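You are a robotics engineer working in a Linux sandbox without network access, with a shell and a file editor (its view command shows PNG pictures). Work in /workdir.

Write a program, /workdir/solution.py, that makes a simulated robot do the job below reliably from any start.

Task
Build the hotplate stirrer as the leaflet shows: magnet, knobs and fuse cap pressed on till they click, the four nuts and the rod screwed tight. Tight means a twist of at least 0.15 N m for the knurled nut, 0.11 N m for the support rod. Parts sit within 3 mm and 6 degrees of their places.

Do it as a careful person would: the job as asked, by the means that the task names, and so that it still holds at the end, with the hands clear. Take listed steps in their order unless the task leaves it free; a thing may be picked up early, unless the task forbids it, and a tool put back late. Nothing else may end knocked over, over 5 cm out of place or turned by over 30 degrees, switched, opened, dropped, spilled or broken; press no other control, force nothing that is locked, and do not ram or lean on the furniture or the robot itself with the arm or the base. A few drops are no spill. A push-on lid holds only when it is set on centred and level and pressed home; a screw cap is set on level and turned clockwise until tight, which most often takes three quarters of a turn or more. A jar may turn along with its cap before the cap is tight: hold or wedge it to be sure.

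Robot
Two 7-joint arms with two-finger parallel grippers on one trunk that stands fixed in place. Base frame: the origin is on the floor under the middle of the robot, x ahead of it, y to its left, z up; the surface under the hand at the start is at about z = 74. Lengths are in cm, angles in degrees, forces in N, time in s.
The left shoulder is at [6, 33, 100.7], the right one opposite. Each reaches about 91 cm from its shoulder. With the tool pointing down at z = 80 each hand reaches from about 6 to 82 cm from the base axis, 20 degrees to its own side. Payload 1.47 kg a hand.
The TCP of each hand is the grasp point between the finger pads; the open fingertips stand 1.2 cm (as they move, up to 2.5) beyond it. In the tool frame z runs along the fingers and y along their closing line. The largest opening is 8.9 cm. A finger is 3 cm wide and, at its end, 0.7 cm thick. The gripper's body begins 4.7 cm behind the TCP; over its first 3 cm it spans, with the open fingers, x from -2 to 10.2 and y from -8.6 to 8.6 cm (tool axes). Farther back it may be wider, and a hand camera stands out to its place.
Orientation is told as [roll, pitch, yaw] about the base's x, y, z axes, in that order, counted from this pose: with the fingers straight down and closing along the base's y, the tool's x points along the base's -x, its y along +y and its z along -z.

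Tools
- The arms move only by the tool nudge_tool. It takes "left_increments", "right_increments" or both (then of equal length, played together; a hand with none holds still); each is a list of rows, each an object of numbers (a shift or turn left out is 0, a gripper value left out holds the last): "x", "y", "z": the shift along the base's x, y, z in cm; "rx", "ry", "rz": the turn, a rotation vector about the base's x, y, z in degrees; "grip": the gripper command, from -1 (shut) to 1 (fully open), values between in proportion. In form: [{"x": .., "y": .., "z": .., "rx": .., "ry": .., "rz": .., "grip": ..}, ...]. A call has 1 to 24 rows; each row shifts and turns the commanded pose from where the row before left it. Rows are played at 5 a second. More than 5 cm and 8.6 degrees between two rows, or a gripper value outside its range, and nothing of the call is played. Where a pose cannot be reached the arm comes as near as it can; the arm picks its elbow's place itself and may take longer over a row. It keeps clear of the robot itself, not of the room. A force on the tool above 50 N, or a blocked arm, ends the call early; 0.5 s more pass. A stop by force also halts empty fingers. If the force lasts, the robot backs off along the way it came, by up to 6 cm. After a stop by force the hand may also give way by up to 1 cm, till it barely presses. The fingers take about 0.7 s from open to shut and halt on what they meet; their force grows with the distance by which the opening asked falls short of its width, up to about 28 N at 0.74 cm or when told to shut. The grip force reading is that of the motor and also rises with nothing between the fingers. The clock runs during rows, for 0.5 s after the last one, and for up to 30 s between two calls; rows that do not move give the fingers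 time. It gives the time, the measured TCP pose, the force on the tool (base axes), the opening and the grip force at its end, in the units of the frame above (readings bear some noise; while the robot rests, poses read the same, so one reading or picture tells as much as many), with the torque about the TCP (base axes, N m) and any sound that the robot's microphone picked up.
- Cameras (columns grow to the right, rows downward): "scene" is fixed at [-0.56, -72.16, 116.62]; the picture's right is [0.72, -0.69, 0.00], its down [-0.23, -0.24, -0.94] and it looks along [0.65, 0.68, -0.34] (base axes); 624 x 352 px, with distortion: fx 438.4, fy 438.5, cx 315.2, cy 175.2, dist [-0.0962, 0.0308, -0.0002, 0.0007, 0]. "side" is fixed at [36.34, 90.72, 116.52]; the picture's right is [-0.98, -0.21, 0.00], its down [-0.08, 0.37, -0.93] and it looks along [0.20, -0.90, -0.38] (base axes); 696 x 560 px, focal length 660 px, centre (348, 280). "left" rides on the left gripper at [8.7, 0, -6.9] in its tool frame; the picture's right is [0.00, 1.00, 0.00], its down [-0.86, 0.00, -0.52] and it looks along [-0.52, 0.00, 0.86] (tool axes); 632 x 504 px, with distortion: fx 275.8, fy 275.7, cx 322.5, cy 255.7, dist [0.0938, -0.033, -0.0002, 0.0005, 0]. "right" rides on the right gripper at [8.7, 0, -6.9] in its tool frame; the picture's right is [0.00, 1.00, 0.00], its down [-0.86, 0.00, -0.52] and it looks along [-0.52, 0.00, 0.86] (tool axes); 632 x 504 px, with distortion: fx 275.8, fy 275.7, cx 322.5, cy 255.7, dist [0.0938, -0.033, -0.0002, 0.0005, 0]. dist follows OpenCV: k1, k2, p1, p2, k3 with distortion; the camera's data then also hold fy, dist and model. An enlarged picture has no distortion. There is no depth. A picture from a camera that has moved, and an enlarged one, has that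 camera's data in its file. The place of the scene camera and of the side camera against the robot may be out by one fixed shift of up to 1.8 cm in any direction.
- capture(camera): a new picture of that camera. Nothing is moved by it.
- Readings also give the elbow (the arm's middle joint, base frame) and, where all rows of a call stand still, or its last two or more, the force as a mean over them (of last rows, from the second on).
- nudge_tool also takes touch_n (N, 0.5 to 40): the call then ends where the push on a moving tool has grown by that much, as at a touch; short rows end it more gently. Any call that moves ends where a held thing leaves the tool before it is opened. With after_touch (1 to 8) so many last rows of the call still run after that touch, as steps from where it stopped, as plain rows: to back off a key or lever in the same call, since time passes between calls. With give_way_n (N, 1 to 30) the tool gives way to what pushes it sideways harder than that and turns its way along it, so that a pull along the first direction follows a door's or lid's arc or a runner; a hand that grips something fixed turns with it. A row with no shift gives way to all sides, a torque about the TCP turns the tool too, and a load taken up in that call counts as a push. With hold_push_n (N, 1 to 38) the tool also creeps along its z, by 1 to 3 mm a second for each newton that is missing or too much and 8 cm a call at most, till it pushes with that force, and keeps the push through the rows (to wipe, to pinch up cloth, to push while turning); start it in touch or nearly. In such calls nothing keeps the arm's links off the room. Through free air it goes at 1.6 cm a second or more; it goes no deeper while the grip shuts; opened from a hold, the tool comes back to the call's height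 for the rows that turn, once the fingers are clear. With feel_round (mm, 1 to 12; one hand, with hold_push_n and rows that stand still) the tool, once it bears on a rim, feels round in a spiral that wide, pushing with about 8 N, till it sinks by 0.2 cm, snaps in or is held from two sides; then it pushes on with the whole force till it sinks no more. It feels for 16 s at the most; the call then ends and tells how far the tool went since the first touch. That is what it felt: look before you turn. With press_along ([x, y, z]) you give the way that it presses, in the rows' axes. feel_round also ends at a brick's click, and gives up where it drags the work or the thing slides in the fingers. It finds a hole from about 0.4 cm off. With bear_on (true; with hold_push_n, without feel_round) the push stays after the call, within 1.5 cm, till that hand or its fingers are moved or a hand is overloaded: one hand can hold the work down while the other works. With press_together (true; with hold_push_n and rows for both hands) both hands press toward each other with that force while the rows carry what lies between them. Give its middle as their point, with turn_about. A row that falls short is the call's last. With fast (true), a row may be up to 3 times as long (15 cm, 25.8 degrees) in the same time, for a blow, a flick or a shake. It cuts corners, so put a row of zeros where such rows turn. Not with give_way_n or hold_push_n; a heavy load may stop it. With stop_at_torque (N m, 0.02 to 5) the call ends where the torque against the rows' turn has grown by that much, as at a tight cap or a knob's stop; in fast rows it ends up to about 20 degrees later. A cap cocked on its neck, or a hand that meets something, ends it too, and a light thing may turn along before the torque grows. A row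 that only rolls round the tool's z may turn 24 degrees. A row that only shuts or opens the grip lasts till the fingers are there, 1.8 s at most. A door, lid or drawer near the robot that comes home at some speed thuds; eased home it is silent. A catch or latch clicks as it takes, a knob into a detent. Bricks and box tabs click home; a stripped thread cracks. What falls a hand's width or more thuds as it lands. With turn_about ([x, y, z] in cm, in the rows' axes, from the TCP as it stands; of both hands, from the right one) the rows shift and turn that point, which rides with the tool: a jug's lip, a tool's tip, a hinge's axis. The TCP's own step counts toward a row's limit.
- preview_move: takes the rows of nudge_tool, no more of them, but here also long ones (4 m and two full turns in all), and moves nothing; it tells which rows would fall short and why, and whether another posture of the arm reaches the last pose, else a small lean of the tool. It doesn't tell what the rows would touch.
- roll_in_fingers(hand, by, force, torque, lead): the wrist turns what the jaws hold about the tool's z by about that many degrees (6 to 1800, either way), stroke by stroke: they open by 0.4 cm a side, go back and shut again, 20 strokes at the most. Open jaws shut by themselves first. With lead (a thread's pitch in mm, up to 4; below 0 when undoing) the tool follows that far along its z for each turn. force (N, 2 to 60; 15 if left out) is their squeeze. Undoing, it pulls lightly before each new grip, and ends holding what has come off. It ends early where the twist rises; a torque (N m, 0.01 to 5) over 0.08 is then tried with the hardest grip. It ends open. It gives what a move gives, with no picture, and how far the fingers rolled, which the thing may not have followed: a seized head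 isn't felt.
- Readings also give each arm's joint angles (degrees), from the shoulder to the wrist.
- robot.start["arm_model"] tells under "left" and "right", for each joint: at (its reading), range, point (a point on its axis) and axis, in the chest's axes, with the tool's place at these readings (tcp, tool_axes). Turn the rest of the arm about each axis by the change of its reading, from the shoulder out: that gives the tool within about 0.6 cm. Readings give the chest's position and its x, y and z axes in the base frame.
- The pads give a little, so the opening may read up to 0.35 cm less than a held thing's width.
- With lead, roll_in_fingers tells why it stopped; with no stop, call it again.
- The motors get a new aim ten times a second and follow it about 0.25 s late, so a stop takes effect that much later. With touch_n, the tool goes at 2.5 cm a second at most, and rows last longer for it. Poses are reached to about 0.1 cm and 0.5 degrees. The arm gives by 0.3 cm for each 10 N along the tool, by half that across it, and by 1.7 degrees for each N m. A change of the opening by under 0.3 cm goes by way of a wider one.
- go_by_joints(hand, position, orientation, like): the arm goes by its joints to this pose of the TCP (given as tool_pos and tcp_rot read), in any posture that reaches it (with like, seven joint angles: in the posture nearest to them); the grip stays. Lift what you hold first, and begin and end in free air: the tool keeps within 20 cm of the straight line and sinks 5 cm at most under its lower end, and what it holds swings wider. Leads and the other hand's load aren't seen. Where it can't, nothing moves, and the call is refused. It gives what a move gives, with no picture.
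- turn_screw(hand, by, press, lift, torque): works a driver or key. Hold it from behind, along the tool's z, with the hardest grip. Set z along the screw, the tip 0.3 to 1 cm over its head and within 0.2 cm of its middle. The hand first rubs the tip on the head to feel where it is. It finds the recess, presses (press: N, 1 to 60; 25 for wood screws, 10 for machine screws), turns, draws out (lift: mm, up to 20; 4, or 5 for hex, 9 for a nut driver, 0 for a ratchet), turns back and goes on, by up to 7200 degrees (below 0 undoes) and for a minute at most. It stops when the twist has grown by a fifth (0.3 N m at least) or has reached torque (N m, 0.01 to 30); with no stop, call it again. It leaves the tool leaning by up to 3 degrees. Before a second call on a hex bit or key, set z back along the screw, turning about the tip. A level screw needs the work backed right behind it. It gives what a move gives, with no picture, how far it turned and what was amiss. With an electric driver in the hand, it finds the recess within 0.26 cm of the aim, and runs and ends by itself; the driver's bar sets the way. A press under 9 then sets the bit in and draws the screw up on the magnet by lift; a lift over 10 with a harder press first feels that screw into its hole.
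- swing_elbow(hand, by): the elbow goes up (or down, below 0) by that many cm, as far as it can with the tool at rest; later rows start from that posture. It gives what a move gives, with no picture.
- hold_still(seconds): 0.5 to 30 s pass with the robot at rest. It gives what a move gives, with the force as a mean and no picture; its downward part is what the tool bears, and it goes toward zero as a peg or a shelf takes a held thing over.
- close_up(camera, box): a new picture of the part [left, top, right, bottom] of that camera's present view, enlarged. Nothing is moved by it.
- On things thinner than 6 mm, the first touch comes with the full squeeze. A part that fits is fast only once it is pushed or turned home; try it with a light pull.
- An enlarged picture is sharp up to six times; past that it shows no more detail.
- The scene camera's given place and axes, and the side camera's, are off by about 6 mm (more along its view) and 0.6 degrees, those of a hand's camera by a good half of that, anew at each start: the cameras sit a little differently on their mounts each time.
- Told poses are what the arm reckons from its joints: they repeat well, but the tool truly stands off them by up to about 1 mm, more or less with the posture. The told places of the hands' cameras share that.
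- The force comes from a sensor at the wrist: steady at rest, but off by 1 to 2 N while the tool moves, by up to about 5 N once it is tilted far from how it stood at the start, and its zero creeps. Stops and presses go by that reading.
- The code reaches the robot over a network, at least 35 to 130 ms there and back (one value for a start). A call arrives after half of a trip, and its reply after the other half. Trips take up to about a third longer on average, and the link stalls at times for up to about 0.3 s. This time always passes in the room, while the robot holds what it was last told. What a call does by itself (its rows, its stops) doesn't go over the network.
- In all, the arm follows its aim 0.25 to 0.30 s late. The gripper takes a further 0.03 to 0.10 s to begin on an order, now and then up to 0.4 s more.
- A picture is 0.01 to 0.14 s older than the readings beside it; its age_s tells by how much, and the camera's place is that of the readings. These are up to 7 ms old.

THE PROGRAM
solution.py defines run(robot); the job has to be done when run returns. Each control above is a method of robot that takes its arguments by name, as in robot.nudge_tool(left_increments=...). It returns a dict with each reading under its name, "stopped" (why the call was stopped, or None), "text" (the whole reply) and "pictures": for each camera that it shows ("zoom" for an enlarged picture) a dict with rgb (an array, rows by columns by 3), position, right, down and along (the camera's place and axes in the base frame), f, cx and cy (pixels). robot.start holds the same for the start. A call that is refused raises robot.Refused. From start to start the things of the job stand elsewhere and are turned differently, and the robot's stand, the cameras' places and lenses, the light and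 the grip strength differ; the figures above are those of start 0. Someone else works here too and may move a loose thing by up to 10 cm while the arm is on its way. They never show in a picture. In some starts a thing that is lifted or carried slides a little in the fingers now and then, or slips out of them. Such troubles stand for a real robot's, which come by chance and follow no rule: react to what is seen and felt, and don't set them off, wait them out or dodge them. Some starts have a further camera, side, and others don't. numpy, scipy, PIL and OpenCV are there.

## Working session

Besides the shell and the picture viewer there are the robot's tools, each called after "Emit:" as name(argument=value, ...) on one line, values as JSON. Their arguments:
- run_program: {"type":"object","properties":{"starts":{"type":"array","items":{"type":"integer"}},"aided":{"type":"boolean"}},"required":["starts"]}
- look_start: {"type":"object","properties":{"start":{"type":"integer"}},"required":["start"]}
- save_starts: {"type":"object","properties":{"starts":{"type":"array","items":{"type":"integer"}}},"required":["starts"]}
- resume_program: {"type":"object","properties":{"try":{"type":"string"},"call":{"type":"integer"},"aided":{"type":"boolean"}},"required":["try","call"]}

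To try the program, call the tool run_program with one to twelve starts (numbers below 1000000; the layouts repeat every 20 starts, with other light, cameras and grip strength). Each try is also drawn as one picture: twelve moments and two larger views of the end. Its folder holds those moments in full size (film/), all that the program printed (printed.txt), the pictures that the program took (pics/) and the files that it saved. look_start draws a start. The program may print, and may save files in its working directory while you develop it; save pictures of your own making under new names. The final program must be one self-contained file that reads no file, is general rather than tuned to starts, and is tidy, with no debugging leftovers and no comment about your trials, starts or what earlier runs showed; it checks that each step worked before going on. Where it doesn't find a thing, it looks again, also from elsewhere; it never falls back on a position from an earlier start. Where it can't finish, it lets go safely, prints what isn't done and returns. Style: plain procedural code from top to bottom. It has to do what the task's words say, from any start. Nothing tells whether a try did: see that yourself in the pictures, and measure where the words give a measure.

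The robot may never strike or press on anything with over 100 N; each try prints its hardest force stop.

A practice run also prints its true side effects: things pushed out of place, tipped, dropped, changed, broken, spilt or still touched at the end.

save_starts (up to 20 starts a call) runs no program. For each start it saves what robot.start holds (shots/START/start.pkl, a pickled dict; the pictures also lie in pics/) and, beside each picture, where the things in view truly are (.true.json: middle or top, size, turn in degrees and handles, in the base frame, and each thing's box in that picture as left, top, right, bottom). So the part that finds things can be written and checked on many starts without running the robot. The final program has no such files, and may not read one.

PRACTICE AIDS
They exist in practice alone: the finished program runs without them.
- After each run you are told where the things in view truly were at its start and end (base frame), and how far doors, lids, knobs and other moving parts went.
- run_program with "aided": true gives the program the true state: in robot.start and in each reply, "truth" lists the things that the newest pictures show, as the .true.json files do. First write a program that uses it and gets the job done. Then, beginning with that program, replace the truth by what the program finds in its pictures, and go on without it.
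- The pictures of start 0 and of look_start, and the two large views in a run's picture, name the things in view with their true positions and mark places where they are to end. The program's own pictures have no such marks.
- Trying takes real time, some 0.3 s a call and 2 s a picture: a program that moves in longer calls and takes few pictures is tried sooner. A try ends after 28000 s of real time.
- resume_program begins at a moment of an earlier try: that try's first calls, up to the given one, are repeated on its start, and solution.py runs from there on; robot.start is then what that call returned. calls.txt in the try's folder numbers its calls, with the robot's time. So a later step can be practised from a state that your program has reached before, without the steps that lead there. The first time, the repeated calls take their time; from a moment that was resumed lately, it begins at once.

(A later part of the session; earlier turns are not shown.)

```bash
cd /workdir; cat src/20_fit* src/30_find*
```

```text
# ---------------------------------------------------------------- poses

def turn(vector):
    """Rotation matrix of a rotation vector."""
    return Rotation.from_rotvec(np.array(vector, float), degrees=True).as_matrix()


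def turn_vector(matrix):
    return Rotation.from_matrix(matrix).as_rotvec(degrees=True)


def pose_of(position, axes=np.eye(3)):
    pose = np.eye(4)
    pose[:3, :3], pose[:3, 3] = axes, position
    return pose


def flat_pose(x, y, z, yaw=0.0):
    return pose_of([x, y, z], turn([0, 0, yaw]))


def shifted(pose, shift):
    return pose_of(pose[:3, 3] + shift, pose[:3, :3])


def carry(pose, points):
    """Points given in the frame of a pose, in the base frame."""
    return np.asarray(points, float) @ pose[:3, :3].T + pose[:3, 3]


def local(pose, points):
    """Points of the base frame, in the frame of a pose."""
    return (np.asarray(points, float) - pose[:3, 3]) @ pose[:3, :3]


def heading(vector):
    return np.degrees(np.arctan2(vector[1], vector[0]))


def direction(angle):
    return np.array([np.cos(np.radians(angle)), np.sin(np.radians(angle)), 0.0])


def tilt_of(pose):
    return np.degrees(np.arccos(np.clip(pose[2, 2], -1, 1)))


def wrapped(angle, period=360.0):
    return (angle + period / 2) % period - period / 2


def gap(a, b):
    """Distance of two points, seen from above."""
    return np.hypot(a[0] - b[0], a[1] - b[1])


def middle_of(kind, pose):
    return carry(pose, [0, 0, BOUNDS[kind][5] / 2])


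def centred(kind, middle, axes):
    """The pose of a thing with these axes whose middle is at the given point."""
    return pose_of(middle - axes[:, 2] * BOUNDS[kind][5] / 2, axes)


def upright_along(axis):
    """Axes with z along the given one and y level."""
    return turn([0, 0, heading(axis)]) @ turn([0, np.degrees(np.arccos(np.clip(axis[2], -1, 1))), 0])


# ---------------------------------------------------------------- fitting shapes to pictures

def make_view(picture, mount_error=np.eye(4)):
    """A picture with its camera's pose, corrected by how the camera really sits."""
    told = pose_of(picture['position'], np.column_stack([picture['right'], picture['down'], picture['along']]))
    told[:3, :3] = Rotation.from_matrix(told[:3, :3]).as_matrix()
    rgb = np.asarray(picture['rgb'], np.uint8)
    lab = cv2.cvtColor(rgb.astype(np.float32) / 255, cv2.COLOR_RGB2Lab) * np.float32([1, 1.3, 1.3])
    return dict(camera=told @ mount_error, f=picture['f'], centre=np.array([picture['cx'], picture['cy']]),
                rgb=rgb, lab=cv2.GaussianBlur(lab, (0, 0), 1.0), hidden_by=[])


def project(view, points):
    """Pixels of points, and the pixels that a cm spans there."""
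    seen = local(view['camera'], points)
    scale = view['f'] / np.maximum(seen[..., 2], 1.0)
    return seen[..., :2] * scale[..., None] + view['centre'], scale


def on_level(view, pixels, z):
    """Where the rays through pixels meet the level z."""
    flat = (np.asarray(pixels, float) - view['centre']) / view['f']
    rays = np.concatenate([flat, np.ones_like(flat[..., :1])], -1) @ view['camera'][:3, :3].T
    eye = view['camera'][:3, 3]
    return eye + rays * ((z - eye[2]) / np.minimum(rays[..., 2:], -1e-3))


def sample(image, pixels):
    """Image values at a two-dimensional array of pixels."""
    return cv2.remap(image, pixels.astype(np.float32), None, cv2.INTER_LINEAR, borderMode=cv2.BORDER_REPLICATE)


def in_picture(view, pixels, border=3):
    rows, columns = view['rgb'].shape[:2]
    return ((pixels > border) & (pixels < [columns - 1 - border, rows - 1 - border])).all(-1)


def behind(shape, pose, points, eye, margin):
    """Which points the solids of a shape, grown by a margin, hide from the eye."""
    start = local(pose, points)
    ray = local(pose, eye) - start + 1e-9
    length = np.linalg.norm(ray, axis=1)
    hidden = np.zeros(len(start), bool)
    for x0, x1, y0, y1, z0, z1 in shape.get('blocks', ()):
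        a = (np.array([x0, y0, z0]) - margin - start) / ray
        b = (np.array([x1, y1, z1]) + margin - start) / ray
        enter = np.maximum(np.minimum(a, b).max(1), 0.3 / length)
        hidden |= enter < np.minimum(np.maximum(a, b).min(1), 1)
    for x, y, radius, z0, z1 in shape.get('posts', ()):
        off = start[:, :2] - [x, y]
        square = (ray[:, :2] ** 2).sum(1)
        middle = -(off * ray[:, :2]).sum(1) / square
        half = np.sqrt(np.maximum(middle ** 2 - ((off ** 2).sum(1) - (radius + margin) ** 2) / square, 0))
        a, b = (z0 - margin - start[:, 2]) / ray[:, 2], (z1 + margin - start[:, 2]) / ray[:, 2]
        enter = np.maximum(np.maximum(middle - half, np.minimum(a, b)), 0.3 / length)
        hidden |= enter < np.minimum(np.minimum(middle + half, np.maximum(a, b)), 1)
    return hidden


def outline(shape, eye):
    """Points and tangents along all the edges of a shape, for an eye given in the shape's frame."""
    step = shape['step']
    lines = [(np.array(line[:3], float), np.array(line[3:], float)) for line in shape.get('lines', ())]
    points, tangents = [], []
    for x, y, radius, z in shape.get('rings', ()):
        angle = np.linspace(0, 2 * np.pi, max(16, int(6.3 * radius / step)), endpoint=False)
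        points.append(np.column_stack([x + radius * np.cos(angle), y + radius * np.sin(angle), 0 * angle + z]))
        tangents.append(np.column_stack([-np.sin(angle), np.cos(angle), 0 * angle]))
    for x0, x1, y0, y1, z, corner in shape.get('frames', ()):
        lines += [(np.array([x0 + corner, y, z]), np.array([x1 - corner, y, z])) for y in (y0, y1)]
        lines += [(np.array([x, y0 + corner, z]), np.array([x, y1 - corner, z])) for x in (x0, x1)]
    for x, y, radius, z0, z1 in shape.get('posts', ()):
        toward = eye[:2] - [x, y]
        spread = np.degrees(np.arccos(min(1.0, radius / (np.hypot(*toward) + 1e-6))))
        for side in (-1, 1):
            foot = np.array([x, y, 0]) + radius * direction(heading(toward) + side * spread)
            lines.append((foot + [0, 0, z0], foot + [0, 0, z1]))
    for a, b in lines:
        count = max(3, int(np.linalg.norm(b - a) / step))
        points.append(a + np.outer((np.arange(count) + 0.5) / count, b - a))
        tangents.append(np.tile((b - a) / np.linalg.norm(b - a), (count, 1)))
    return np.concatenate(points), np.concatenate(tangents)


def visible_edges(view, shape, pose):
    """The edge points of a shape that a view can show, in the base frame, with their normals in the picture."""
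    eye = view['camera'][:3, 3]
    points, tangents = outline(shape, local(pose, eye))
    points, tangents = carry(pose, points), tangents @ pose[:3, :3].T
    pixels = project(view, points)[0]
    shown = in_picture(view, pixels) & ~behind(shape, pose, points, eye, -0.03)
    for other, other_pose in view['hidden_by']:
        shown &= ~behind(other, other_pose, points, eye, 0.1)
    along = project(view, points + 0.01 * tangents)[0] - pixels
    normals = along[:, ::-1] * [1, -1] / (np.linalg.norm(along, axis=1, keepdims=True) + 1e-12)
    return points[shown], normals[shown], shown


def nearest_edges(view, points, normals, reach):
    """For each point, how far along its normal the likeliest edge lies (cm), and how clear that edge is (0 to 1)."""
    pixels, scale = project(view, points)
    half = int(np.clip(2 * reach * np.median(scale), 3, 60))
    steps = np.arange(-half - 1, half + 2)
    line = pixels[:, None] + steps[:, None] * normals[:, None]
    across = 1.5 * normals[:, None, ::-1] * [1, -1]
    profile = (sample(view['lab'], line - across) + sample(view['lab'], line) + sample(view['lab'], line + across)) / 3
    slope = np.linalg.norm(profile[:, 2:] - profile[:, :-2], axis=2) / 2
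    before, here, after = slope[:, :-2], slope[:, 1:-1], slope[:, 2:]
    nearness = np.exp(-0.5 * (steps[2:-2] / np.maximum(reach * scale, 1.5)[:, None]) ** 2)
    merit = np.where((here >= before) & (here > after), here / (here + 1.5) * nearness, 0)
    pick = np.arange(len(points)), merit.argmax(1)
    bend = np.maximum(2 * here[pick] - before[pick] - after[pick], 1e-6)
    offset = steps[2:-2][pick[1]] + np.clip((after[pick] - before[pick]) / (2 * bend), -0.5, 0.5)
    clear = np.clip((here[pick] - 0.25) / 0.6, 0, 1) * (merit[pick] > 0)
    return offset / scale, clear


def fit(views, shape, guess, slack, reach=0.3, axes=np.eye(3)):
    """Moves a shape onto the edges in the views. Gives its pose, and the share of its edges that were found.

    slack tells how far the pose may be off the guess: three shifts and three turns, along the given axes.
    """
    pose = guess.copy()
    frame = np.kron(np.eye(2), axes.T)
    stiffness = frame.T @ np.diag(1 / np.r_[slack[:3], np.radians(slack[3:])] ** 2) @ frame
    found = []
    for width in np.r_[np.geomspace(reach, shape['rough'], 7), [shape['rough']] * 2]:
        strain = np.r_[pose[:3, 3] - guess[:3, 3], np.radians(turn_vector(pose[:3, :3] @ guess[:3, :3].T))]
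        matrix, vector, found = stiffness.copy(), -stiffness @ strain, []
        for view in views:
            points, normals, _ = visible_edges(view, shape, pose)
            if len(points) < 6:
                continue
            offset, clear = nearest_edges(view, points, normals, width)
            seen = local(view['camera'], points)
            push = np.column_stack([normals, -(normals * seen[:, :2]).sum(1) / seen[:, 2]]) @ view['camera'][:3, :3].T
            rows = np.column_stack([push, np.cross(points - pose[:3, 3], push)])
            grain = max(shape['rough'], 0.8 / np.median(project(view, points)[1]))
            weight = clear / (1 + (offset / max(width, grain)) ** 2) ** 2 / (1.5 * grain) ** 2
            matrix += rows.T @ (rows * weight[:, None])
            vector += rows.T @ (weight * offset)
            found += list(clear * (np.abs(offset) < 1.3 * grain))
        step = np.linalg.solve(matrix, vector)
        pose = pose_of(pose[:3, 3] + step[:3], turn(np.degrees(step[3:])) @ pose[:3, :3])
    return pose, (np.mean(found) if len(found) >= 15 else 0.0)


def edge_field(view, blur):
    """The direction of the edges at each pixel, as a doubled angle, smeared over some pixels."""
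    lab = cv2.GaussianBlur(view['lab'], (0, 0), max(0.5, blur / 3))
    dx, dy = cv2.Sobel(lab, -1, 1, 0, scale=0.125), cv2.Sobel(lab, -1, 0, 1, scale=0.125)
    xx, yy, xy = (dx * dx).sum(2), (dy * dy).sum(2), (dx * dy).sum(2)
    field = np.dstack([xx - yy, 2 * xy]) / (xx + yy + 0.5)[..., None]
    return cv2.GaussianBlur(field, (0, 0), blur)


def scan(view, shape, guesses, span, step):
    """Slides each guess over a level grid; gives the best place of each as (score, pose)."""
    scale = project(view, guesses[0][:3, 3])[1]
    field = edge_field(view, max(0.7, 0.5 * step * scale))
    ticks = np.arange(-span, span + step / 2, step)
    shifts = np.array([[x, y, 0] for x in ticks for y in ticks])
    results = []
    for guess in guesses:
        points, normals, _ = visible_edges(view, shape, guess)
        if len(points) < 10:
            results.append((0.0, guess))
            continue
        few = slice(None, None, 1 + len(points) // 200)
        points, normals = points[few], normals[few]
        pixels = project(view, points + shifts[:, None])[0]
        doubled = np.column_stack([normals[:, 0] ** 2 - normals[:, 1] ** 2, 2 * normals[:, 0] * normals[:, 1]])
        scores = ((sample(field, pixels) * doubled).sum(2) * in_picture(view, pixels)).mean(1)
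        results.append((scores.max(), shifted(guess, shifts[scores.argmax()])))
    return results


def best_of(results, count):
    """The poses of the best few (score, pose) pairs."""
    return [pose for _, pose in sorted(results, key=lambda result: -result[0])[:count]]


def scan_together(views, shape, guesses, span, step):
    """Scans every view, and sets each guess where the rays to its best places meet."""
    middle = np.array([0, 0, bounds_of(shape)[5] / 2])
    results = []
    for guess, found in zip(guesses, zip(*[scan(view, shape, guesses, span, step) for view in views])):
        matrix = np.diag([0, 0, 0.002])
        vector = matrix @ carry(guess, middle)
        for view, (_, pose) in zip(views, found):
            ray = carry(pose, middle) - view['camera'][:3, 3]
            across = np.eye(3) - np.outer(ray, ray) / (ray @ ray)
            matrix, vector = matrix + across, vector + across @ carry(pose, middle)
        shift = np.linalg.solve(matrix, vector) - carry(guess, middle)
        results.append((np.mean([score for score, _ in found]), shifted(guess, shift)))
    return results


# ---------------------------------------------------------------- finding things in pictures

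# The ranges of L, a and b that a colour has once the light is evened out.
COLOURS = {
    'table': ((45, -4, 8), (80, 4, 17)), 'mat': ((36, -4, -9), (62, 3, -1.5)), 'paper': ((48, -6, -1), (100, 3, 7.5)),
    'white': ((72, -6, -3), (100, 4, 10.5)), 'black': ((0, -4, -7), (32, 5, 5)), 'red': ((15, 24, 5), (70, 90, 42)),
    'blue': ((10, -10, -90), (70, 40, -24)), 'gold': ((20, -9, 19), (100, 18, 90)), 'green': ((15, -90, 7), (70, -16, 60)),
    'teal': ((3, -25, -7), (60, -4.5, 6)), 'bright': ((69, -6, 1), (100, 4, 11))}

# For each kind: its colour, how high over the table that lies, and the ranges of its patch's narrow and wide side.
PATCHES = {
    'housing': ('teal', 3.5, (13, 26), (20, 38)),
    'board': ('green', 1.2, (4, 7.5), (9, 15.5)), 'panel': ('white', 1.2, (6, 9.5), (11, 17.5)),
    'magnet': ('black', 1.1, (4.1, 5.8), (4.3, 7)),
    'red knob': ('red', 1.3, (2.2, 4), (2.7, 6)), 'blue knob': ('blue', 1.3, (2.2, 4), (2.7, 6)),
    'nut': ('gold', 0.9, (1.1, 2.9), (1.8, 4)), 'cap': ('black', 1.3, (1.7, 3.1), (1.9, 5)),
    'spacer': ('bright', 1.8, (0.8, 2.3), (1.1, 4.2))}

# Where the other things belong on their mat.
ON_MAT = {'top': (8.5, -8.5, 2.2), 'shield': (-8.5, 8.5, 2.2), 'heater': (8.5, 8.5, 2.2), 'rod': (-5.8, -12.5, MAT),
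          'fuse': (-4.0, -4.5, MAT)}

# The smallest turn about its z after which a thing is the same again; 0 for round things.
SYMMETRY = {'housing': 360, 'board': 360, 'panel': 360, 'shield': 90, 'heater': 90, 'top': 90}
REVERSIBLE = ('spacer', 'nut')

CHART = np.stack(np.meshgrid(np.arange(10, 120, 0.5), np.arange(-85, 85, 0.5), TABLE + 0.3, indexing='ij'), -1)[:, :, 0]


def tip_reach(width):
    """How far the fingertips stand beyond the TCP at an opening."""
    return np.sqrt(5.5 ** 2 - (width / 2 - 0.89) ** 2) - 2.96


def finger_shape(width):
    """Both fingers in the tool frame, with the edges that the hand's camera sees."""
    tip, lines, blocks = tip_reach(width), [], []
    for side in (-1, 1):
        y = lambda beyond: side * (width / 2 + beyond)
        lines += [(1.567, y(0.7), tip - 0.15, 1.567, y(0.7), tip - 1.0), (1.567, y(0.25), tip, 1.567, y(0.55), tip),
                  (1.1, y(0), tip + 0.12, -1.1, y(0), tip + 0.12), (-1.474, y(0), tip - 0.5, -1.474, y(0), tip - 3.4),
                  (0.76, y(1.4), tip - 1.5, 0.76, y(1.4), tip - 3.0)]
        for half, thick, start, end in ((1.55, 0.7, 3.6, 0), (0.8, 1.4, 4.5, 1.0), (1.0, 2.5, 5.5, 3.4)):
            blocks.append((-half, half, *sorted((y(0), y(thick))), tip - start, tip - end))
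        blocks.append((-1.3, 1.3, *sorted((side * 1.0, side * (4.5 + 0.4 * width))), -6.5, tip - 5.0))
    return dict(step=0.1, rough=0.02, lines=lines, blocks=blocks)


def camera_error(view, width):
    """How a hand's camera sits off its told place, from a view of the fingers given in the tool frame."""
    shape = dict(finger_shape(width), blocks=[])
    guesses = scan(view, shape, [pose_of([0, 0, z]) for z in np.arange(-1.2, 1.25, 0.1)], 1.3, 0.06)
    fits = [fit([view], shape, guess, [0.4, 0.4, 0.4, 0.3, 0.3, 0.3], 0.08) for guess in best_of(guesses, 4)]
    seen, support = max(fits, key=lambda result: result[1])
    # The pads' visible edges lie a little behind the ends of the fingers.
    true_camera = shifted(np.linalg.inv(seen) @ view['camera'], [-0.03, 0, -0.28])
    return np.linalg.inv(view['camera']) @ true_camera, support


def table_tint(views):
    """The table's colour in one camera, scaled to a green of 1."""
    pixels = np.concatenate([cv2.blur(view['rgb'], (5, 5))[::4, ::4].reshape(-1, 3) for view in views]).astype(float)
    warmth = (pixels[:, 0] - pixels[:, 2]) / (pixels.sum(1) + 1)
    pale = (pixels.min(1) > 60) & (warmth < 0.17)
    warm = pixels[pale & (warmth > np.percentile(warmth[pale], 85))]
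    return np.median(warm / warm[:, 1:2], 0).astype(np.float32)


def sort_colours(view, tint):
    """Adds to a view the mask of each colour, and the mask of all that the hand does not cover."""
    rows, columns = view['rgb'].shape[:2]
    grid = np.stack(np.meshgrid(np.arange(2, columns, 4), np.arange(2, rows, 4)), -1)
    ground = on_level(view, grid, TABLE).reshape(-1, 3)
    covered = behind(*view['hidden_by'][0], ground, view['camera'][:3, 3], 0.25).reshape(grid.shape[:2])
    view['open'] = cv2.resize(np.uint8(~covered), (columns, rows), interpolation=cv2.INTER_NEAREST)
    rgb = cv2.GaussianBlur(view['rgb'].astype(np.float32), (0, 0), 0.7) / tint
    ratios, green = rgb[..., ::2] / (rgb[..., 1:2] + 0.5), rgb[..., 1]
    table = (np.abs(ratios - 1).max(2) < 0.035) * (green > 60) * view['open']
    mat = (np.abs(ratios - [0.89, 1.21]).max(2) < 0.035) * (green > 45) * view['open'] * 0.1
    sums = np.dstack([green * (table + mat / 0.74) + 0.015, table + mat + 0.0001]).astype(np.float32)
    sums = cv2.resize(cv2.GaussianBlur(cv2.resize(sums, (40, 32), interpolation=cv2.INTER_AREA), (0, 0), 4), (columns, rows))
    even = rgb * (sums[..., 1] / sums[..., 0])[..., None] * np.float32([170, 160, 140]) / 255
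    lab = cv2.cvtColor(np.clip(even, 0, 1), cv2.COLOR_RGB2Lab)
    view['masks'] = {name: ((lab >= low) & (lab <= high)).all(2) * view['open'] for name, (low, high) in COLOURS.items()}
    view['warmth'] = lab[..., 2]
    view['masks']['bright'] &= lab[..., 0] > cv2.medianBlur(np.uint8(lab[..., 0]), 31) + 7


def patches_of(view, kind):
    """The middle of each patch in a view that has the colour and the size of a kind."""
    colour, height, narrow, wide = PATCHES[kind]
    size = 9 if kind == 'housing' else 3
    mask = cv2.morphologyEx(view['masks'][colour], cv2.MORPH_CLOSE, np.ones((size, size), np.uint8))
    cv2.drawContours(mask, cv2.findContours(mask, cv2.RETR_EXTERNAL, cv2.CHAIN_APPROX_NONE)[0], -1, 1, -1)
    mask = cv2.morphologyEx(mask, cv2.MORPH_OPEN, np.ones((5, 5) if narrow[0] > 1.5 else (3, 3), np.uint8))
    found = []
    for contour in cv2.findContours(mask, cv2.RETR_EXTERNAL, cv2.CHAIN_APPROX_NONE)[0]:
        points = on_level(view, contour[:, 0], TABLE + height)[:, :2].astype(np.float32)
        (x, y), (a, b), angle = cv2.minAreaRect(points)
        sized = narrow[0] < min(a, b) < narrow[1] and wide[0] < max(a, b) < wide[1]
        if sized and cv2.contourArea(points) > 0.45 * a * b and gap((x, y), view['camera'][:3, 3]) < 60:
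            found.append(np.array([x, y, TABLE + height]))
    return found


def motors_in(view):
    """The middle of each place in a view that has the motor's outline, with brass in the centre."""
    places = CHART[::12, ::12].reshape(-1, 3)
    places = places[in_picture(view, project(view, places)[0], -20) & (gap(places.T, view['camera'][:3, 3]) < 55)]
    spots = [[0, 0, 3.1]] + [1.4 * direction(way) + [0, 0, 3.0] for way in range(0, 360, 45)]
    found = []
    for pose in best_of(scan(view, SHAPES['motor'], [pose_of(place) for place in places], 3.1, 0.2), 10):
        warmth = sample(cv2.blur(view['warmth'], (3, 3)), project(view, carry(pose, spots))[0][None])[0]
        if warmth[0] > np.median(warmth[1:]) + 3 and np.median(warmth[1:]) < 4:
            found.append(middle_of('motor', pose))
    return found


def chart_of(views):
    """For table, mat and paper: in what share of the views each cell of the chart has that colour."""
    sums = 0
    for view in views:
        pixels = project(view, CHART)[0]
        layers = np.dstack([view['masks'][name] for name in ('table', 'mat', 'paper')] + [view['open']])
        sums = sums + sample(layers.astype(np.float32), pixels) * in_picture(view, pixels)[..., None]
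    return dict(zip(('table', 'mat', 'paper'), np.moveaxis(sums[..., :3] / np.maximum(sums[..., 3:], 0.5), 2, 0)))


def best_rectangle(chart, colour, depth, width, allowed):
    """The pose at which a rectangle of a colour stands out best from the table, and how well (0 to 1)."""
    best = (None, 0.0)
    for yaw in range(-20, 21, 2):
        cells = local(flat_pose(0, 0, 0, yaw), np.stack(np.meshgrid(*[np.arange(-26, 26.1, 0.5)] * 2, 0, indexing='ij'), -1))
        outside = (np.abs(cells[:, :, 0, :2]) - [depth / 2, width / 2]).max(2)
        kernel = -np.sign(outside) * (np.abs(outside) < 2)
        scores = cv2.filter2D(chart[colour] - chart['table'], -1, kernel / np.abs(kernel).sum(), borderType=cv2.BORDER_CONSTANT)
        cell = np.unravel_index((scores * allowed).argmax(), scores.shape)
        if scores[cell] > best[1]:
            best = (flat_pose(*CHART[cell][:2], TABLE, yaw), scores[cell])
    return best


def stances(kind):
    """The ways in which a loose thing may be turned."""
    if kind in SYMMETRY:
        return [turn([0, 0, yaw]) for yaw in range(0, SYMMETRY[kind], 4)]
    steepest = 0 if kind in ('fuse', 'rod') else 36 if kind in ('motor', 'magnet') else 90
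    return [turn([0, 0, way]) @ turn([0, tilt, 0]) for tilt in range(0, steepest + 1, 18)
            for way in np.linspace(0, 360, max(1, int(20 * np.sin(np.radians(tilt)))), endpoint=False)]


def measure(views, kind, middle, span, ways=None):
    """The pose of a thing whose middle lies within a span of the given point, and the share of its edges found."""
    shape = SHAPES[kind]
    step = max(0.6 * shape['step'], span / 15)
    guesses = [centred(kind, middle, axes) for axes in ways or stances(kind)]
    guesses = best_of(scan_together(views, shape, guesses, span, step), 4)
    stands = kind in ('housing', 'fuse', 'rod')
    if not stands:
        tips = [np.eye(3)] + [turn(7 * direction(way)) for way in range(0, 360, 60)]
        guesses = [centred(kind, middle_of(kind, guess), tip @ guess[:3, :3]) for guess in guesses for tip in tips]
        guesses = best_of(scan_together(views, shape, guesses, 0.8, max(0.08, 0.5 * shape['step'])), 4)
    slack = [0.7, 0.7, 0.7, 0.2, 0.2, 4] if stands else [0.7, 0.7, 0.7, 10, 10, 10]
    fits = [fit(views, shape, guess, slack, 1.3 * step) for guess in guesses]
    pose, support = max(fits, key=lambda result: result[1])
    if tilt_of(pose) < (1.5 if kind in SYMMETRY else 4):
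        level = centred(kind, middle_of(kind, pose), turn([0, 0, heading(pose[:3, 0])]))
        pose, support = fit(views, shape, level, [0.2, 0.2, 0.2, 0.01, 0.01, 2], 0.1)
    return pose, support


def covered(things, view, point, margin=0.15):
    """Whether a known thing other than a mat stands at a point, or in front of it."""
    eye = view['camera'][:3, 3]
    beyond = point + (point - eye) * 0.9 / np.linalg.norm(point - eye)
    return any(behind(dict(blocks=[BOUNDS[thing['kind']]]) if thing['kind'] in SYMMETRY else SHAPES[thing['kind']],
                      thing['pose'], [beyond], eye, margin)[0] for thing in things if not thing['kind'].endswith('mat'))


def showing(views, point, count):
    """The few views that show a point largest."""
    def size(view):
        pixel, scale = project(view, point)
        shown = in_picture(view, pixel, 2 * scale) and view['open'][int(pixel[1]), int(pixel[0])]
        return -scale * shown
    return [view for view in sorted(views, key=size)[:count] if size(view) < 0]


def hints_of(view, kind, things):
    """The points in a view at which the middle of a thing of a kind may lie."""
    if kind in PATCHES:
        hints = patches_of(view, kind)
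    elif kind in ON_MAT:
        mats = [thing['pose'] for thing in things if thing['kind'] == 'plates mat']
        hints = [middle_of(kind, mat @ pose_of(ON_MAT[kind])) for mat in mats]
    else:
        hints = motors_in(view)
    return [hint for hint in hints if kind in ON_MAT or not covered(things, view, hint)]


def sightings(views, kind, things):
    """The poses at which things of a kind seem to be, apart from the known things; the likeliest first."""
    radius = BOUNDS[kind][1]
    groups = []
    for view in views:
        for hint in hints_of(view, kind, things):
            group = next((group for group in groups if gap(group[0][1], hint) < radius + 0.8), None)
            if group is None:
                groups.append(group := [])
            group.append((project(view, hint)[1] ** 2, hint))
    results = []
    for group in groups:
        weights, hints = zip(*group)
        middle = np.average(hints, 0, weights)
        seen_in = showing(views, middle, 3)
        if not seen_in:
            continue
        if radius > 2 or kind == 'rod':
            pose, merit = measure(seen_in, kind, middle, 3.0 if kind == 'housing' else 1.5)
        else:
            pose = centred(kind, middle, np.eye(3))
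            merit = min(1.0, sum(weights) / sum(project(view, middle)[1] ** 2 for view in seen_in)) + 0.01 * len(hints)
        if merit > 0.3 and pose[2, 3] > TABLE - 1.2:
            results.append((merit, pose))
    return sorted(results, key=lambda result: -result[0])


def find_furniture(views, chart):
    """The mats, the trays and the leaflet, as far as the views show them."""
    x, y = CHART[..., 0], CHART[..., 1]
    things = []
    for kind, colour, depth, width, allowed in (
            ('plates mat', 'mat', 33, 33, (x > 35) & (y > 5)), ('parts mat', 'mat', 33, 33, (x > 35) & (y < -5)),
            ('tray', 'mat', 42.6, 14, (x > 55) & (y > 35)), ('tray', 'mat', 42.6, 14, (x > 55) & (y < -35)),
            ('leaflet', 'paper', 12, 42, (x > 60) & (x < 104) & (np.abs(y) < 25))):
        pose, contrast = best_rectangle(chart, colour, depth, width, allowed)
        if contrast > 0.25:
            pose = pose @ pose_of([-depth / 2 if kind == 'leaflet' else 0, 0, 0])
            things.append(dict(kind=kind, pose=fit(views, SHAPES[kind], pose, [1.5, 1.5, 0.01, 0.01, 0.01, 3], 1.0)[0]))
    return things
```

```bash
cd /workdir; cat src/40_room* src/50_move* src/60_plan*
```

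```text
# ---------------------------------------------------------------- reach and room

SIDE = {'left': 1, 'right': -1}
DOWN = np.diag([-1.0, 1.0, -1.0])
ARM_LENGTH, WRIST_OFFSET, HAND_LENGTH = 64.9, 7.6, 24.7
# The gripper's body, the box on its back and its camera, in the tool frame.
HAND_BLOCKS = [(-2, 2.2, -4.6, 4.6, -7.7, -4.7), (-3, 3, -4.6, 4.6, -14, -7.7), (-5, -3, -2.5, 2.5, -11.5, -7.3),
               (3, 6, -2, 2, -10.5, -7.5), (6, 10.2, -2.3, 2.3, -10, -5.9)]


def wrist_of(job, hand, tool):
    """The middle of the wrist, which stands off the tool's axis toward the shoulder."""
    shoulder = local(tool, job['shoulder'][hand])
    return carry(tool, WRIST_OFFSET * direction(heading(shoulder)) - [0, 0, HAND_LENGTH])


def spare_reach(job, hand, tool):
    """By how much the arm could stretch further; below 0 where it is too short, or too folded."""
    stretch = np.linalg.norm(wrist_of(job, hand, tool) - job['shoulder'][hand])
    return min(ARM_LENGTH - stretch, stretch - 18)


def winding(job, hand, tool):
    """How far the last joint is turned, from 0 with the camera toward the shoulder to its stop near 340."""
    return (SIDE[hand] * heading(local(tool, job['shoulder'][hand])) + 15) % 360 - 15


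def pointing_down(job, hand, position, wound, lean=0.0):
    """A tool pose with a given winding, leaning away from the shoulder."""
    away = heading(position - job['shoulder'][hand])
    return pose_of(position, turn(-lean * direction(away + 90)) @ turn([0, 0, away + SIDE[hand] * wound]) @ DOWN)


def surface(shape, step, margin):
    """Points on the solids of a shape, each with the margin that it needs as a fourth number."""
    ticks = lambda a, b: np.linspace(a, b, 2 + int((b - a) / step))
    points = []
    for x0, x1, y0, y1, z0, z1 in shape.get('blocks', ()):
        grid = np.stack(np.meshgrid(ticks(x0, x1), ticks(y0, y1), ticks(z0, z1)), -1).reshape(-1, 3)
        points += list(grid[((grid == [x0, y0, z0]) | (grid == [x1, y1, z1])).any(1)])
    for x, y, radius, z0, z1 in shape.get('posts', ()):
        points += [radius * direction(way) + [x, y, z] for way in range(0, 360, 30) for z in ticks(z0, z1)]
    return np.column_stack([points, np.full(len(points), margin)])


def hand_points(width):
    """Points all over a hand at an opening, in the tool frame."""
    blocks = finger_shape(width)['blocks']
    wrist = [[0, 0, -z, 5.2] for z in range(15, 28, 2)]
    return np.vstack([surface(dict(blocks=blocks[0::4] + blocks[1::4]), 0.45, 0.07),
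                      surface(dict(blocks=blocks[2::4] + blocks[3::4]), 0.9, 0.3),
                      surface(dict(blocks=HAND_BLOCKS), 1.3, 0.7), wrist])


def distance_to(shape, points):
    """How far points, given in the frame of a shape, lie outside its solids."""
    overs = [np.maximum(np.array(block[0::2]) - points, points - block[1::2]) for block in shape.get('blocks', ())]
    overs += [np.column_stack([gap(points.T, (x, y)) - radius, np.maximum(z0 - points[:, 2], points[:, 2] - z1)])
              for x, y, radius, z0, z1 in shape.get('posts', ())]
    return np.min([np.linalg.norm(np.maximum(over, 0), axis=1) + np.minimum(over.max(1), 0) for over in overs], 0)


def room_at(things, points, margins):
    """How much room each point has to the table and the things, beyond its margin; 2 cm at the most."""
    room = np.minimum(points[:, 2] - TABLE - margins, 2.0)
    for thing in things:
        shape, inner = SHAPES[thing['kind']], local(thing['pose'], points)
        bounds = BOUNDS[thing['kind']]
        near = np.maximum(bounds[0::2] - inner, inner - bounds[1::2]).max(1) < margins + 2
        if near.any():
            room[near] = np.minimum(room[near], distance_to(shape, inner[near]) - margins[near])
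    return room


def arm_room(job, hand, tool, points, things):
    """The room of points given in the tool frame, and of the forearm."""
    wrist = wrist_of(job, hand, tool)
    along = job['shoulder'][hand] + [0, 0, 10] - wrist
    forearm = wrist + np.outer(np.arange(0, 30, 3), along / np.linalg.norm(along))
    return room_at(things, np.vstack([carry(tool, points[:, :3]), forearm]), np.r_[points[:, 3], np.full(len(forearm), 5.5)])


def ground_at(job, places):
    """The height of the table or of the mats, with all that is fixed on them, under each place."""
    heights = np.full(len(places), TABLE)
    for thing in things_of(job, 'plates mat', 'parts mat', 'tray'):
        shape, (x, y, _) = SHAPES[thing['kind']], local(thing['pose'], places).T
        for x0, x1, y0, y1, _, top in shape['blocks'] + [(a - r, a + r, b - r, b + r, 0, z) for a, b, r, _, z in shape.get('posts', ())]:
            heights = np.maximum(heights, (TABLE + top) * ((x > x0) & (x < x1) & (y > y0) & (y < y1)))
    return heights


def things_of(job, *kinds):
    return [thing for thing in job['things'] if thing['kind'] in kinds]


def all_but(job, subject):
    return [thing for thing in job['things'] if thing is not subject]


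# ---------------------------------------------------------------- moving and looking

def note(job, reply):
    """Keeps the readings of a reply, and whether the last click heard was one that holds."""
    job['read'].update({name: value for name, value in reply.items() if name.startswith(('left_', 'right_'))})
    for sound in re.findall(r'snap|pop', ' '.join(line for line in reply['text'].split('\n') if line.startswith('heard'))):
        job['clicked'] = sound == 'snap'
    return reply


def tool_of(job, hand):
    axes = Rotation.from_euler('xyz', job['read'][hand + '_tcp_rot'], degrees=True).as_matrix() @ DOWN
    return pose_of(job['read'][hand + '_tool_pos'], axes)


def width_of(job, hand):
    return float(np.clip(job['read'][hand + '_width'], 0, 8.88))


def grip_row(width):
    return {'grip': float(np.clip(width / 4.44 - 1, -1, 1))}


def play(job, hand, rows, **options):
    """Plays any number of rows. Tells whether they were stopped, and raises where a carried thing is lost."""
    held = job['held'] if job['held'] and job['held']['hand'] == hand else None
    for done in range(0, len(rows), 24):
        reply = note(job, job['robot'].nudge_tool(**{hand + '_increments': rows[done:done + 24]}, **options))
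        if held:
            held['thing']['pose'] = tool_of(job, hand) @ held['pose']
            if width_of(job, hand) < held['width'] - 0.3 or 'left the tool' in (reply['stopped'] or ''):
                job['held'] = None
                raise RuntimeError(f"the {held['thing']['kind']} has left the fingers")
        if reply['stopped']:
            return True
    return False


def rows_along(poses):
    steps = [np.r_[b[:3, 3] - a[:3, 3], turn_vector(b[:3, :3] @ a[:3, :3].T)] for a, b in zip(poses, poses[1:])]
    return [dict(zip(('x', 'y', 'z', 'rx', 'ry', 'rz'), map(float, step))) for step in steps]


def between(start, goal, step, angle=8.0, roll=None):
    """The poses on the straight way to a goal. The tool rolls about its z by the amount nearest to the given one."""
    swing = np.cross(start[:3, 2], goal[:3, 2])
    swing = swing / (np.linalg.norm(swing) + 1e-9) * np.degrees(np.arccos(np.clip(start[:3, 2] @ goal[:3, 2], -1, 1)))
    least = heading((turn(swing) @ start[:3, :3]).T @ goal[:3, 0])
    roll = least if roll is None else roll + wrapped(least - roll)
    shift = goal[:3, 3] - start[:3, 3]
    count = int(max(1, np.ceil(np.linalg.norm(shift) / step), np.ceil(np.hypot(roll, np.linalg.norm(swing)) / angle)))
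    return [pose_of(start[:3, 3] + share * shift, turn(share * swing) @ start[:3, :3] @ turn([0, 0, share * roll]))
            for share in np.arange(1, count + 1) / count]


def move_to(job, hand, goal, step=2.0, angle=6.0, **options):
    start = tool_of(job, hand)
    return play(job, hand, rows_along([start] + between(start, goal, step, angle)), **options)


def shift_by(job, hand, shift, step=2.0, **options):
    count = int(np.clip(np.ceil(np.linalg.norm(shift) / step), 1, 24))
    return play(job, hand, [dict(zip('xyz', map(float, np.array(shift) / count)))] * count, **options)


def settle(job, hand, goal, point=(0, 0, 0)):
    """Brings the tool to a pose, and a point of its frame above all, as nearly as the arm can."""
    for _ in range(3):
        tool = tool_of(job, hand)
        if np.linalg.norm(carry(tool, point) - carry(goal, point)) < 0.06 and off_by(tool, goal) < 0.13:
            break
        move_to(job, hand, goal)


def within_reach(job, hand, tool):
    """A pose, drawn in toward the shoulder as far as the arm's length asks."""
    for _ in range(3):
        inward = (job['shoulder'][hand] - wrist_of(job, hand, tool)) * [1, 1, 0]
        lack = np.linalg.norm(job['shoulder'][hand] - wrist_of(job, hand, tool)) - ARM_LENGTH + 0.8
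        tool = shifted(tool, max(lack, 0) * inward / np.linalg.norm(inward))
    return tool


def travel(job, hand, goal, width=None, unwind=True):
    """Goes to a pose through free air: straight, or else up, across and down at the lowest height that is clear."""
    start = tool_of(job, hand)
    held = job['held'] if job['held'] and job['held']['hand'] == hand else None
    points = np.vstack([hand_points(opening) for opening in {width_of(job, hand), width or width_of(job, hand)}])
    if held:
        load = surface(SHAPES[held['thing']['kind']], 1.0, 0.2)
        points = np.vstack([points, np.column_stack([carry(held['pose'], load[:, :3]), load[:, 3]])])
    things = all_but(job, held and held['thing'])
    roll = SIDE[hand] * (winding(job, hand, start) - winding(job, hand, goal)) if unwind else None
    for height in [0] + list(np.arange(max(start[2, 3], goal[2, 3]), 116, 2.5)):
        up, over = [shifted(end, [0, 0, max(0, height - end[2, 3])]) for end in (start, goal)]
        across = [within_reach(job, hand, pose) for pose in between(up, over, 3.0, 7.5, roll)]
        if all(arm_room(job, hand, pose, points, things).min() > 1.0 for pose in across[:None if height else -1]):
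            break
    rise = [within_reach(job, hand, pose) for pose in between(start, up, 3.0)] if up[2, 3] > start[2, 3] else []
    fall = [within_reach(job, hand, pose) for pose in between(over, goal, 2.5)] if over[2, 3] > goal[2, 3] else []
    poses = [start] + rise + rise[-1:] + across + (across[-1:] + fall if fall else [])
    rows = rows_along(poses + [goal, goal])
    if width is not None:
        rows[min(len(rise), len(rows) - 1)].update(grip_row(width))
    stopped = play(job, hand, rows)
    if not stopped and off_by(tool_of(job, hand), goal) > 0.5:
        stopped = move_to(job, hand, goal)
    if stopped or off_by(tool_of(job, hand), goal) > 0.5:
        job['cramped'] = hand
        raise RuntimeError(f'the {hand} arm did not get to {goal[:3, 3].round()}')


def off_by(pose, goal):
    """How far a pose is off its goal; a degree counts as 2 mm."""
    return np.linalg.norm(pose[:3, 3] - goal[:3, 3]) + 0.2 * np.linalg.norm(turn_vector(pose[:3, :3] @ goal[:3, :3].T))


def change_posture(job, hand, goal, like):
    orientation = Rotation.from_matrix(goal[:3, :3] @ DOWN).as_euler('xyz', degrees=True)
    note(job, job['robot'].go_by_joints(hand=hand, position=goal[:3, 3].tolist(), orientation=orientation.tolist(), like=like))


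def rest_pose(job, hand, wound=100):
    return pointing_down(job, hand, job['shoulder'][hand] + [28, 10 * SIDE[hand], 6], wound)


def park(job, hand):
    if gap(tool_of(job, hand)[:3, 3], rest_pose(job, hand)[:3, 3]) > 3:
        travel(job, hand, rest_pose(job, hand, np.clip(winding(job, hand, tool_of(job, hand)), 60, 280)))


def take_turn(job, hand):
    """Gets the other hand out of this one's way."""
    job['hand'] = 'left' if hand == 'right' else 'right'
    park(job, job['hand'])
    job['hand'] = hand


def look(job, hand, middle=None, radius=None, subject=None):
    """A view from a hand's camera: all of it, or enlarged round a point. It knows what may hide the subject."""
    lens = job['lens'][hand]
    size = np.array(lens['rgb'].shape[1::-1], float)
    centre, half = size / 2, size / 2
    if middle is not None:
        seen = local(tool_of(job, hand) @ job['camera'][hand] @ job['camera error'][hand], middle)
        flat = seen[:2] / max(seen[2], 1.0)
        half = half * np.clip(2 * lens['f'] * radius / max(seen[2], 1.0) / size[1], 1 / 6, 1)
        centre = np.clip(lens['f'] * flat * (1 + lens['dist'][0] * min(flat @ flat, 1)) + [lens['cx'], lens['cy']], half, size - half)
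    box = np.clip(np.r_[centre - half, centre + half].round(), 0, np.r_[size, size])
    picture = note(job, job['robot'].close_up(camera=hand, box=[int(edge) for edge in box]))['pictures']['zoom']
    view = make_view(picture, job['camera error'][hand])
    view['tool'] = make_view(picture)['camera'] @ np.linalg.inv(job['camera'][hand])
    own = dict(blocks=finger_shape(width_of(job, hand))['blocks'] + HAND_BLOCKS[:2])
    near = [thing for thing in all_but(job, subject) if middle is None or gap(thing['pose'][:3, 3], middle) < radius + 16]
    view['hidden_by'] = [(own, view['tool'])] + [(SHAPES[thing['kind']], thing['pose']) for thing in near
                                                 if not thing['kind'].endswith('mat')]
    return view


def viewpoints(job, hand, thing, distance):
    """Two free tool poses from which the hand's camera sees a thing well, and from different sides."""
    middle = middle_of(thing['kind'], thing['pose'])
    bounds = BOUNDS[thing['kind']]
    marks = carry(thing['pose'], [[0.7 * x, 0.7 * y, 0.3 + 0.6 * z] for x in bounds[:2] for y in bounds[2:4] for z in bounds[4:]])
    others = [other for other in all_but(job, thing) if gap(other['pose'][:3, 3], middle) < 22 and other['pose'][2, 3] < middle[2] + 9]
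    options = []
    for lean, back, wound in product((0, 25, 50), (0, 7, 14), range(20 + 10 * (job['setbacks'] % 3), 325, 30)):
        tool = pointing_down(job, hand, middle, wound, lean) @ pose_of([0, 0, -distance - back])
        if spare_reach(job, hand, tool) > 2:
            eye = (tool @ job['camera'][hand])[:3, 3]
            hidden = np.any([behind(SHAPES[other['kind']], other['pose'], marks, eye, 0.1) for other in others] or [[False]], 0)
            options.append((lean / 30 + back / 7 + 4 * hidden.mean(), wound, eye, tool))
    points, chosen = hand_points(width_of(job, hand)), []
    last_wound, last_eye = winding(job, hand, tool_of(job, hand)), np.zeros(3)
    for _ in range(2):
        for _, wound, eye, tool in sorted(options, key=lambda option: option[0] + abs(option[1] - last_wound) / 200):
            if np.linalg.norm(eye - last_eye) > 7 and arm_room(job, hand, tool, points, job['things']).min() > 1.2:
                chosen.append(tool)
                last_wound, last_eye = wound, eye
                break
    return chosen


# ---------------------------------------------------------------- choosing grasps and places

# Where the fingers take each kind: x and y of the spot, how low the fingertips go, the way in which they close
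# (0 is along y), the width there, and the opening with which they come.
GRIPS = {
    'housing': [(-5.2, 0, 3.3, 90, 0.55, 3.1)],
    'fuse': [(0, 0, 2.35, 0, 0.62, 2.0)], 'rod': [(0, 0, 16.0, 0, 1.0, 3.0)],
    'board': [(0, 0, 0.7, 90, 1.77, 2.9), (0, 0, 0.7, 0, 3.56, 4.8)],
    'panel': [(-0.1, 0, 0.48, 90, 2.4, 3.8), (-0.1, 0, 0.48, 0, 4.18, 5.4)],
    'motor': [(0, 0, 1.7, 0, 4.38, 5.7)], 'magnet': [(0, 0, 0.17, 0, 4.78, 6.0)], 'cap': [(0, 0, 0.5, 0, 2.06, 3.3)],
    'red knob': [(0, 0, 0.4, 0, 2.94, 4.2)], 'blue knob': [(0, 0, 0.4, 0, 2.94, 4.2)],
    'shield': [(0, 6.52, 0.28, 0, 0.15, 1.8)], 'heater': [(0, 0, 0.65, 0, 1.98, 2.9)],
    'spacer': [(0, 0, 1.0, 0, 1.6, 2.8)], 'nut': [(0, 0, 0.17, 0, 2.16, 3.3)]}
LOOSE = 0.7


def first(pair):
    return pair[0]


def like_poses(kind, pose):
    """All the poses that a thing may as well be said to have."""
    axes = [pose[:3, :3]] if kind in SYMMETRY else [upright_along(pose[:3, 2]), upright_along(-pose[:3, 2])]
    return [centred(kind, middle_of(kind, pose), base @ turn([0, 0, yaw]))
            for base in axes[:2 if kind in REVERSIBLE else 1] for yaw in range(0, 360, SYMMETRY.get(kind, 15))]


def grasps_of(kind, steepest):
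    """The ways to hold a kind, the plainest first. Each has the tool's pose in the thing's frame."""
    leans = [lean for lean in (0, 15, -15, 35, -35, 45, -45, 55, -55) if abs(lean) <= steepest]
    slides = (0, 0.4, -0.4, 0.75, -0.75, 1.1, -1.1) if steepest else (0,)
    grasps = []
    for rank, (x, y, low, way, width, opening) in enumerate(GRIPS[kind]):
        coming, leaving = [np.vstack([hand_points(width + 0.3), hand_points(wide)]) for wide in (opening, width + LOOSE)]
        for flip, lean, slide, rise in product((0, 180) if kind in SYMMETRY else (0,), leans, slides, (0, 0.25, 0.45)):
            axes = turn([0, 0, way + flip]) @ turn([0, lean, 0]) @ DOWN
            pose = pose_of([x, y, low + rise] - axes @ [slide, 0, tip_reach(width)], axes)
            inner = carry(pose, coming[:, :3])
            drop = max(0, (coming[:, 3] - inner[:, 2]).max() + 0.02)
            if drop < 0.55 and distance_to(SHAPES[kind], inner).min() > 0.07:
                grasps.append(dict(cost=0.3 * rank + abs(lean) / 25 + abs(slide) + 3 * rise + 2 * drop, pose=pose, drop=drop,
                                   width=width, opening=opening, coming=coming, leaving=leaving))
    return sorted(grasps, key=lambda grasp: grasp['cost'])


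def strain(job, hand, tool, wanted):
    """How awkward a tool pose is for the arm, given the winding that it would like; infinite where it is out of reach."""
    if tool[2, 2] > -0.5 or abs(tool[2, 1]) > 0.6:
        return np.inf
    spare, wound = spare_reach(job, hand, tool), winding(job, hand, tool)
    if spare < 1.2 or not 0 < wound < 330:
        return np.inf
    failures = sum(other == hand and off_by(tool, pose) < 5 for other, pose in job['failed'])
    return 0.5 * max(0, 4 - spare) + max(0, abs(wound - 165) - 135) / 20 + abs(wound - wanted) / 300 + 1 + tool[2, 2] + 2 * failures


def best_tool(job, hand, options, wanted, points, things, limit):
    """Of some (cost, tool pose) pairs, the one that suits the arm best and leaves it room, if that costs under a limit."""
    best = (limit, None)
    for cost, tool in sorted([(cost + strain(job, hand, tool, wanted), tool) for cost, tool in options], key=first):
        if cost >= best[0]:
            break
        if (carry(tool, points[:, :3])[:, 2] - points[:, 3]).min() > TABLE and arm_room(job, hand, tool, points, things).min() > 0:
            room = min(arm_room(job, hand, shifted(tool, back * -tool[:3, 2]), points, things).min() for back in (0.5, 3.5))
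            best = min(best, (cost + 5 * max(0, 0.5 - room), tool), key=first)
    return best


def plan(job, thing, goals, steepest, may_drop):
    """The cheapest way to take a thing and to bring it to one of some (cost, pose) goals; None if there is none."""
    kind, others = thing['kind'], all_but(job, thing)
    starts, best = like_poses(kind, thing['pose']), dict(cost=12.0)
    for grasp in grasps_of(kind, steepest):
        for hand in SIDE if may_drop or not grasp['drop'] else ():
            cost = grasp['cost'] + 0.4 * (hand != job['hand'])
            if cost >= best['cost']:
                continue
            wanted = winding(job, hand, tool_of(job, hand))
            takes = [(cost, start @ grasp['pose']) for start in starts]
            cost, take = best_tool(job, hand, takes, wanted, grasp['coming'], others, best['cost'])
            if take is None:
                continue
            wanted = 165 + 400 * SIDE[hand] if kind == 'rod' else winding(job, hand, take)
            puts = [(cost + extra, shifted(goal @ grasp['pose'], [0, 0, grasp['drop']])) for extra, goal in goals]
            cost, put = best_tool(job, hand, puts, wanted, grasp['leaving'], others, best['cost'])
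            if put is not None:
                best = dict(cost=cost, hand=hand, grasp=grasp, take=take, put=put)
    return best if 'hand' in best else None


def free_places(job, thing, hands, shunned):
    """Some (cost, pose) pairs at which a thing can stand level and in the clear, where one of the hands reaches it."""
    kind, bounds = thing['kind'], BOUNDS[thing['kind']]
    cells = CHART.reshape(-1, 3)
    ground = ground_at(job, cells)
    standing = [other for other in all_but(job, thing) + shunned if not other['kind'].endswith('mat')]
    free = room_at([dict(other, pose=shifted(other['pose'], [0, 0, 9])) for other in standing], cells + [0, 0, 10], 0 * ground) > 1
    clear = 0
    for level, colour in ((TABLE, 'table'), (TABLE + MAT, 'mat')):
        usable = (free & (ground == level)).reshape(CHART.shape[:2]) & (cv2.blur(job['chart'][colour], (3, 3)) > 0.45)
        clear = clear + 0.5 * cv2.distanceTransform(np.uint8(usable), cv2.DIST_L2, 5)
    far = np.min([np.abs(gap(cells.T, job['shoulder'][hand]) - 48) for hand in hands], 0)
    costs = 0.35 * np.maximum(0, bounds[1] + 3 - clear.ravel()) + 0.3 * np.maximum(0, far - 16) + gap(cells.T, thing['pose'][:3, 3]) / 50
    costs[(clear.ravel() < bounds[1] + 0.3) | (far > 21)] = np.inf
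    rim = [[x, y, 0] for x in np.linspace(*bounds[:2], 5) for y in np.linspace(*bounds[2:4], 7)]
    places = []
    for _ in range(6):
        cell = costs.argmin()
        for yaw in range(0, 360, 30) if np.isfinite(costs[cell]) else ():
            pose = flat_pose(*cells[cell, :2], ground[cell], yaw)
            if kind not in SYMMETRY or sample(clear, 2 * (carry(pose, rim) - cells[0])[None, :, 1::-1]).min() > 0.3:
                places.append((costs[cell], pose))
        costs[gap(cells.T, cells[cell]) < 8] = np.inf
    return places


def reach_over(job, hand, point):
    """The spare reach of a hand that points down at a point."""
    return spare_reach(job, hand, pose_of(point, DOWN))


def housing_place(job):
    """Where on the bare table the housing should stand, so that the arms reach all its seats."""
    housing = things_of(job, 'housing')[0]
    rods = things_of(job, 'rod')
    rod_hands = [hand for hand in SIDE if hand == 'left' or (rods and reach_over(job, hand, carry(rods[0]['pose'], [0, 0, 20])) > 2.5)]
    wishes = [(rod_hands, (11.3, 5, 25.5), 4.0), (['left'], (2.1, 0, 13), 2.0), (['left'], (11.3, -5, 12), 0.7)]
    wishes += [(['right'], (x, y, 13), 0.25) for x, y in STUDS + [(-9.6, 4.6), (-9.6, -4.6)]]
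    between_mats = np.abs(CHART[0, :, 1] - housing['pose'][1, 3]) < 7
    table_edge = CHART[np.argmax(cv2.blur(job['chart']['table'][:, between_mats], (1, 5)).mean(1) > 0.5), 0, 0]
    foot = surface(dict(blocks=[(-13.3, 13.3, -8.3, 8.3, 0, 0.1)]), 2.0, 0)[:, :3]
    options = [(np.inf, housing['pose'])]
    for x, y in product(np.arange(-15, 0.1), np.arange(-5, 5.1, 0.5)):
        pose = shifted(housing['pose'], [x, y, 0])
        if (x, y) == (0, 0) or (ground_at(job, carry(pose, foot)).max() == TABLE and carry(pose, foot)[:, 0].min() > table_edge - 2):
            lack = sum(weight * max(0, 3 - max(reach_over(job, hand, carry(pose, seat)) for hand in hands)) for hands, seat, weight in wishes)
            options.append((lack + 0.05 * np.hypot(x, 2 * y) + ((x, y) != (0, 0)) * (0.7 + 0.4 * len(in_the_way(job, pose))), pose))
    return min(options, key=first)[1]


def in_the_way(job, place):
    """The loose things that the housing would meet, or come too near, on its way to a place."""
    start = things_of(job, 'housing')[0]['pose']
    met = []
    for thing in things_of(job, *GRIPS):
        if thing['kind'] not in ('housing', *ON_MAT):
            points = carry(thing['pose'], surface(dict(blocks=[BOUNDS[thing['kind']]]), 3.0, 0)[:, :3])
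            before, after = [distance_to(SHAPES['housing'], local(pose, points)).min() for pose in (start, place)]
            if after < min(1.5, before - 0.3):
                met.append(thing)
    return met
```

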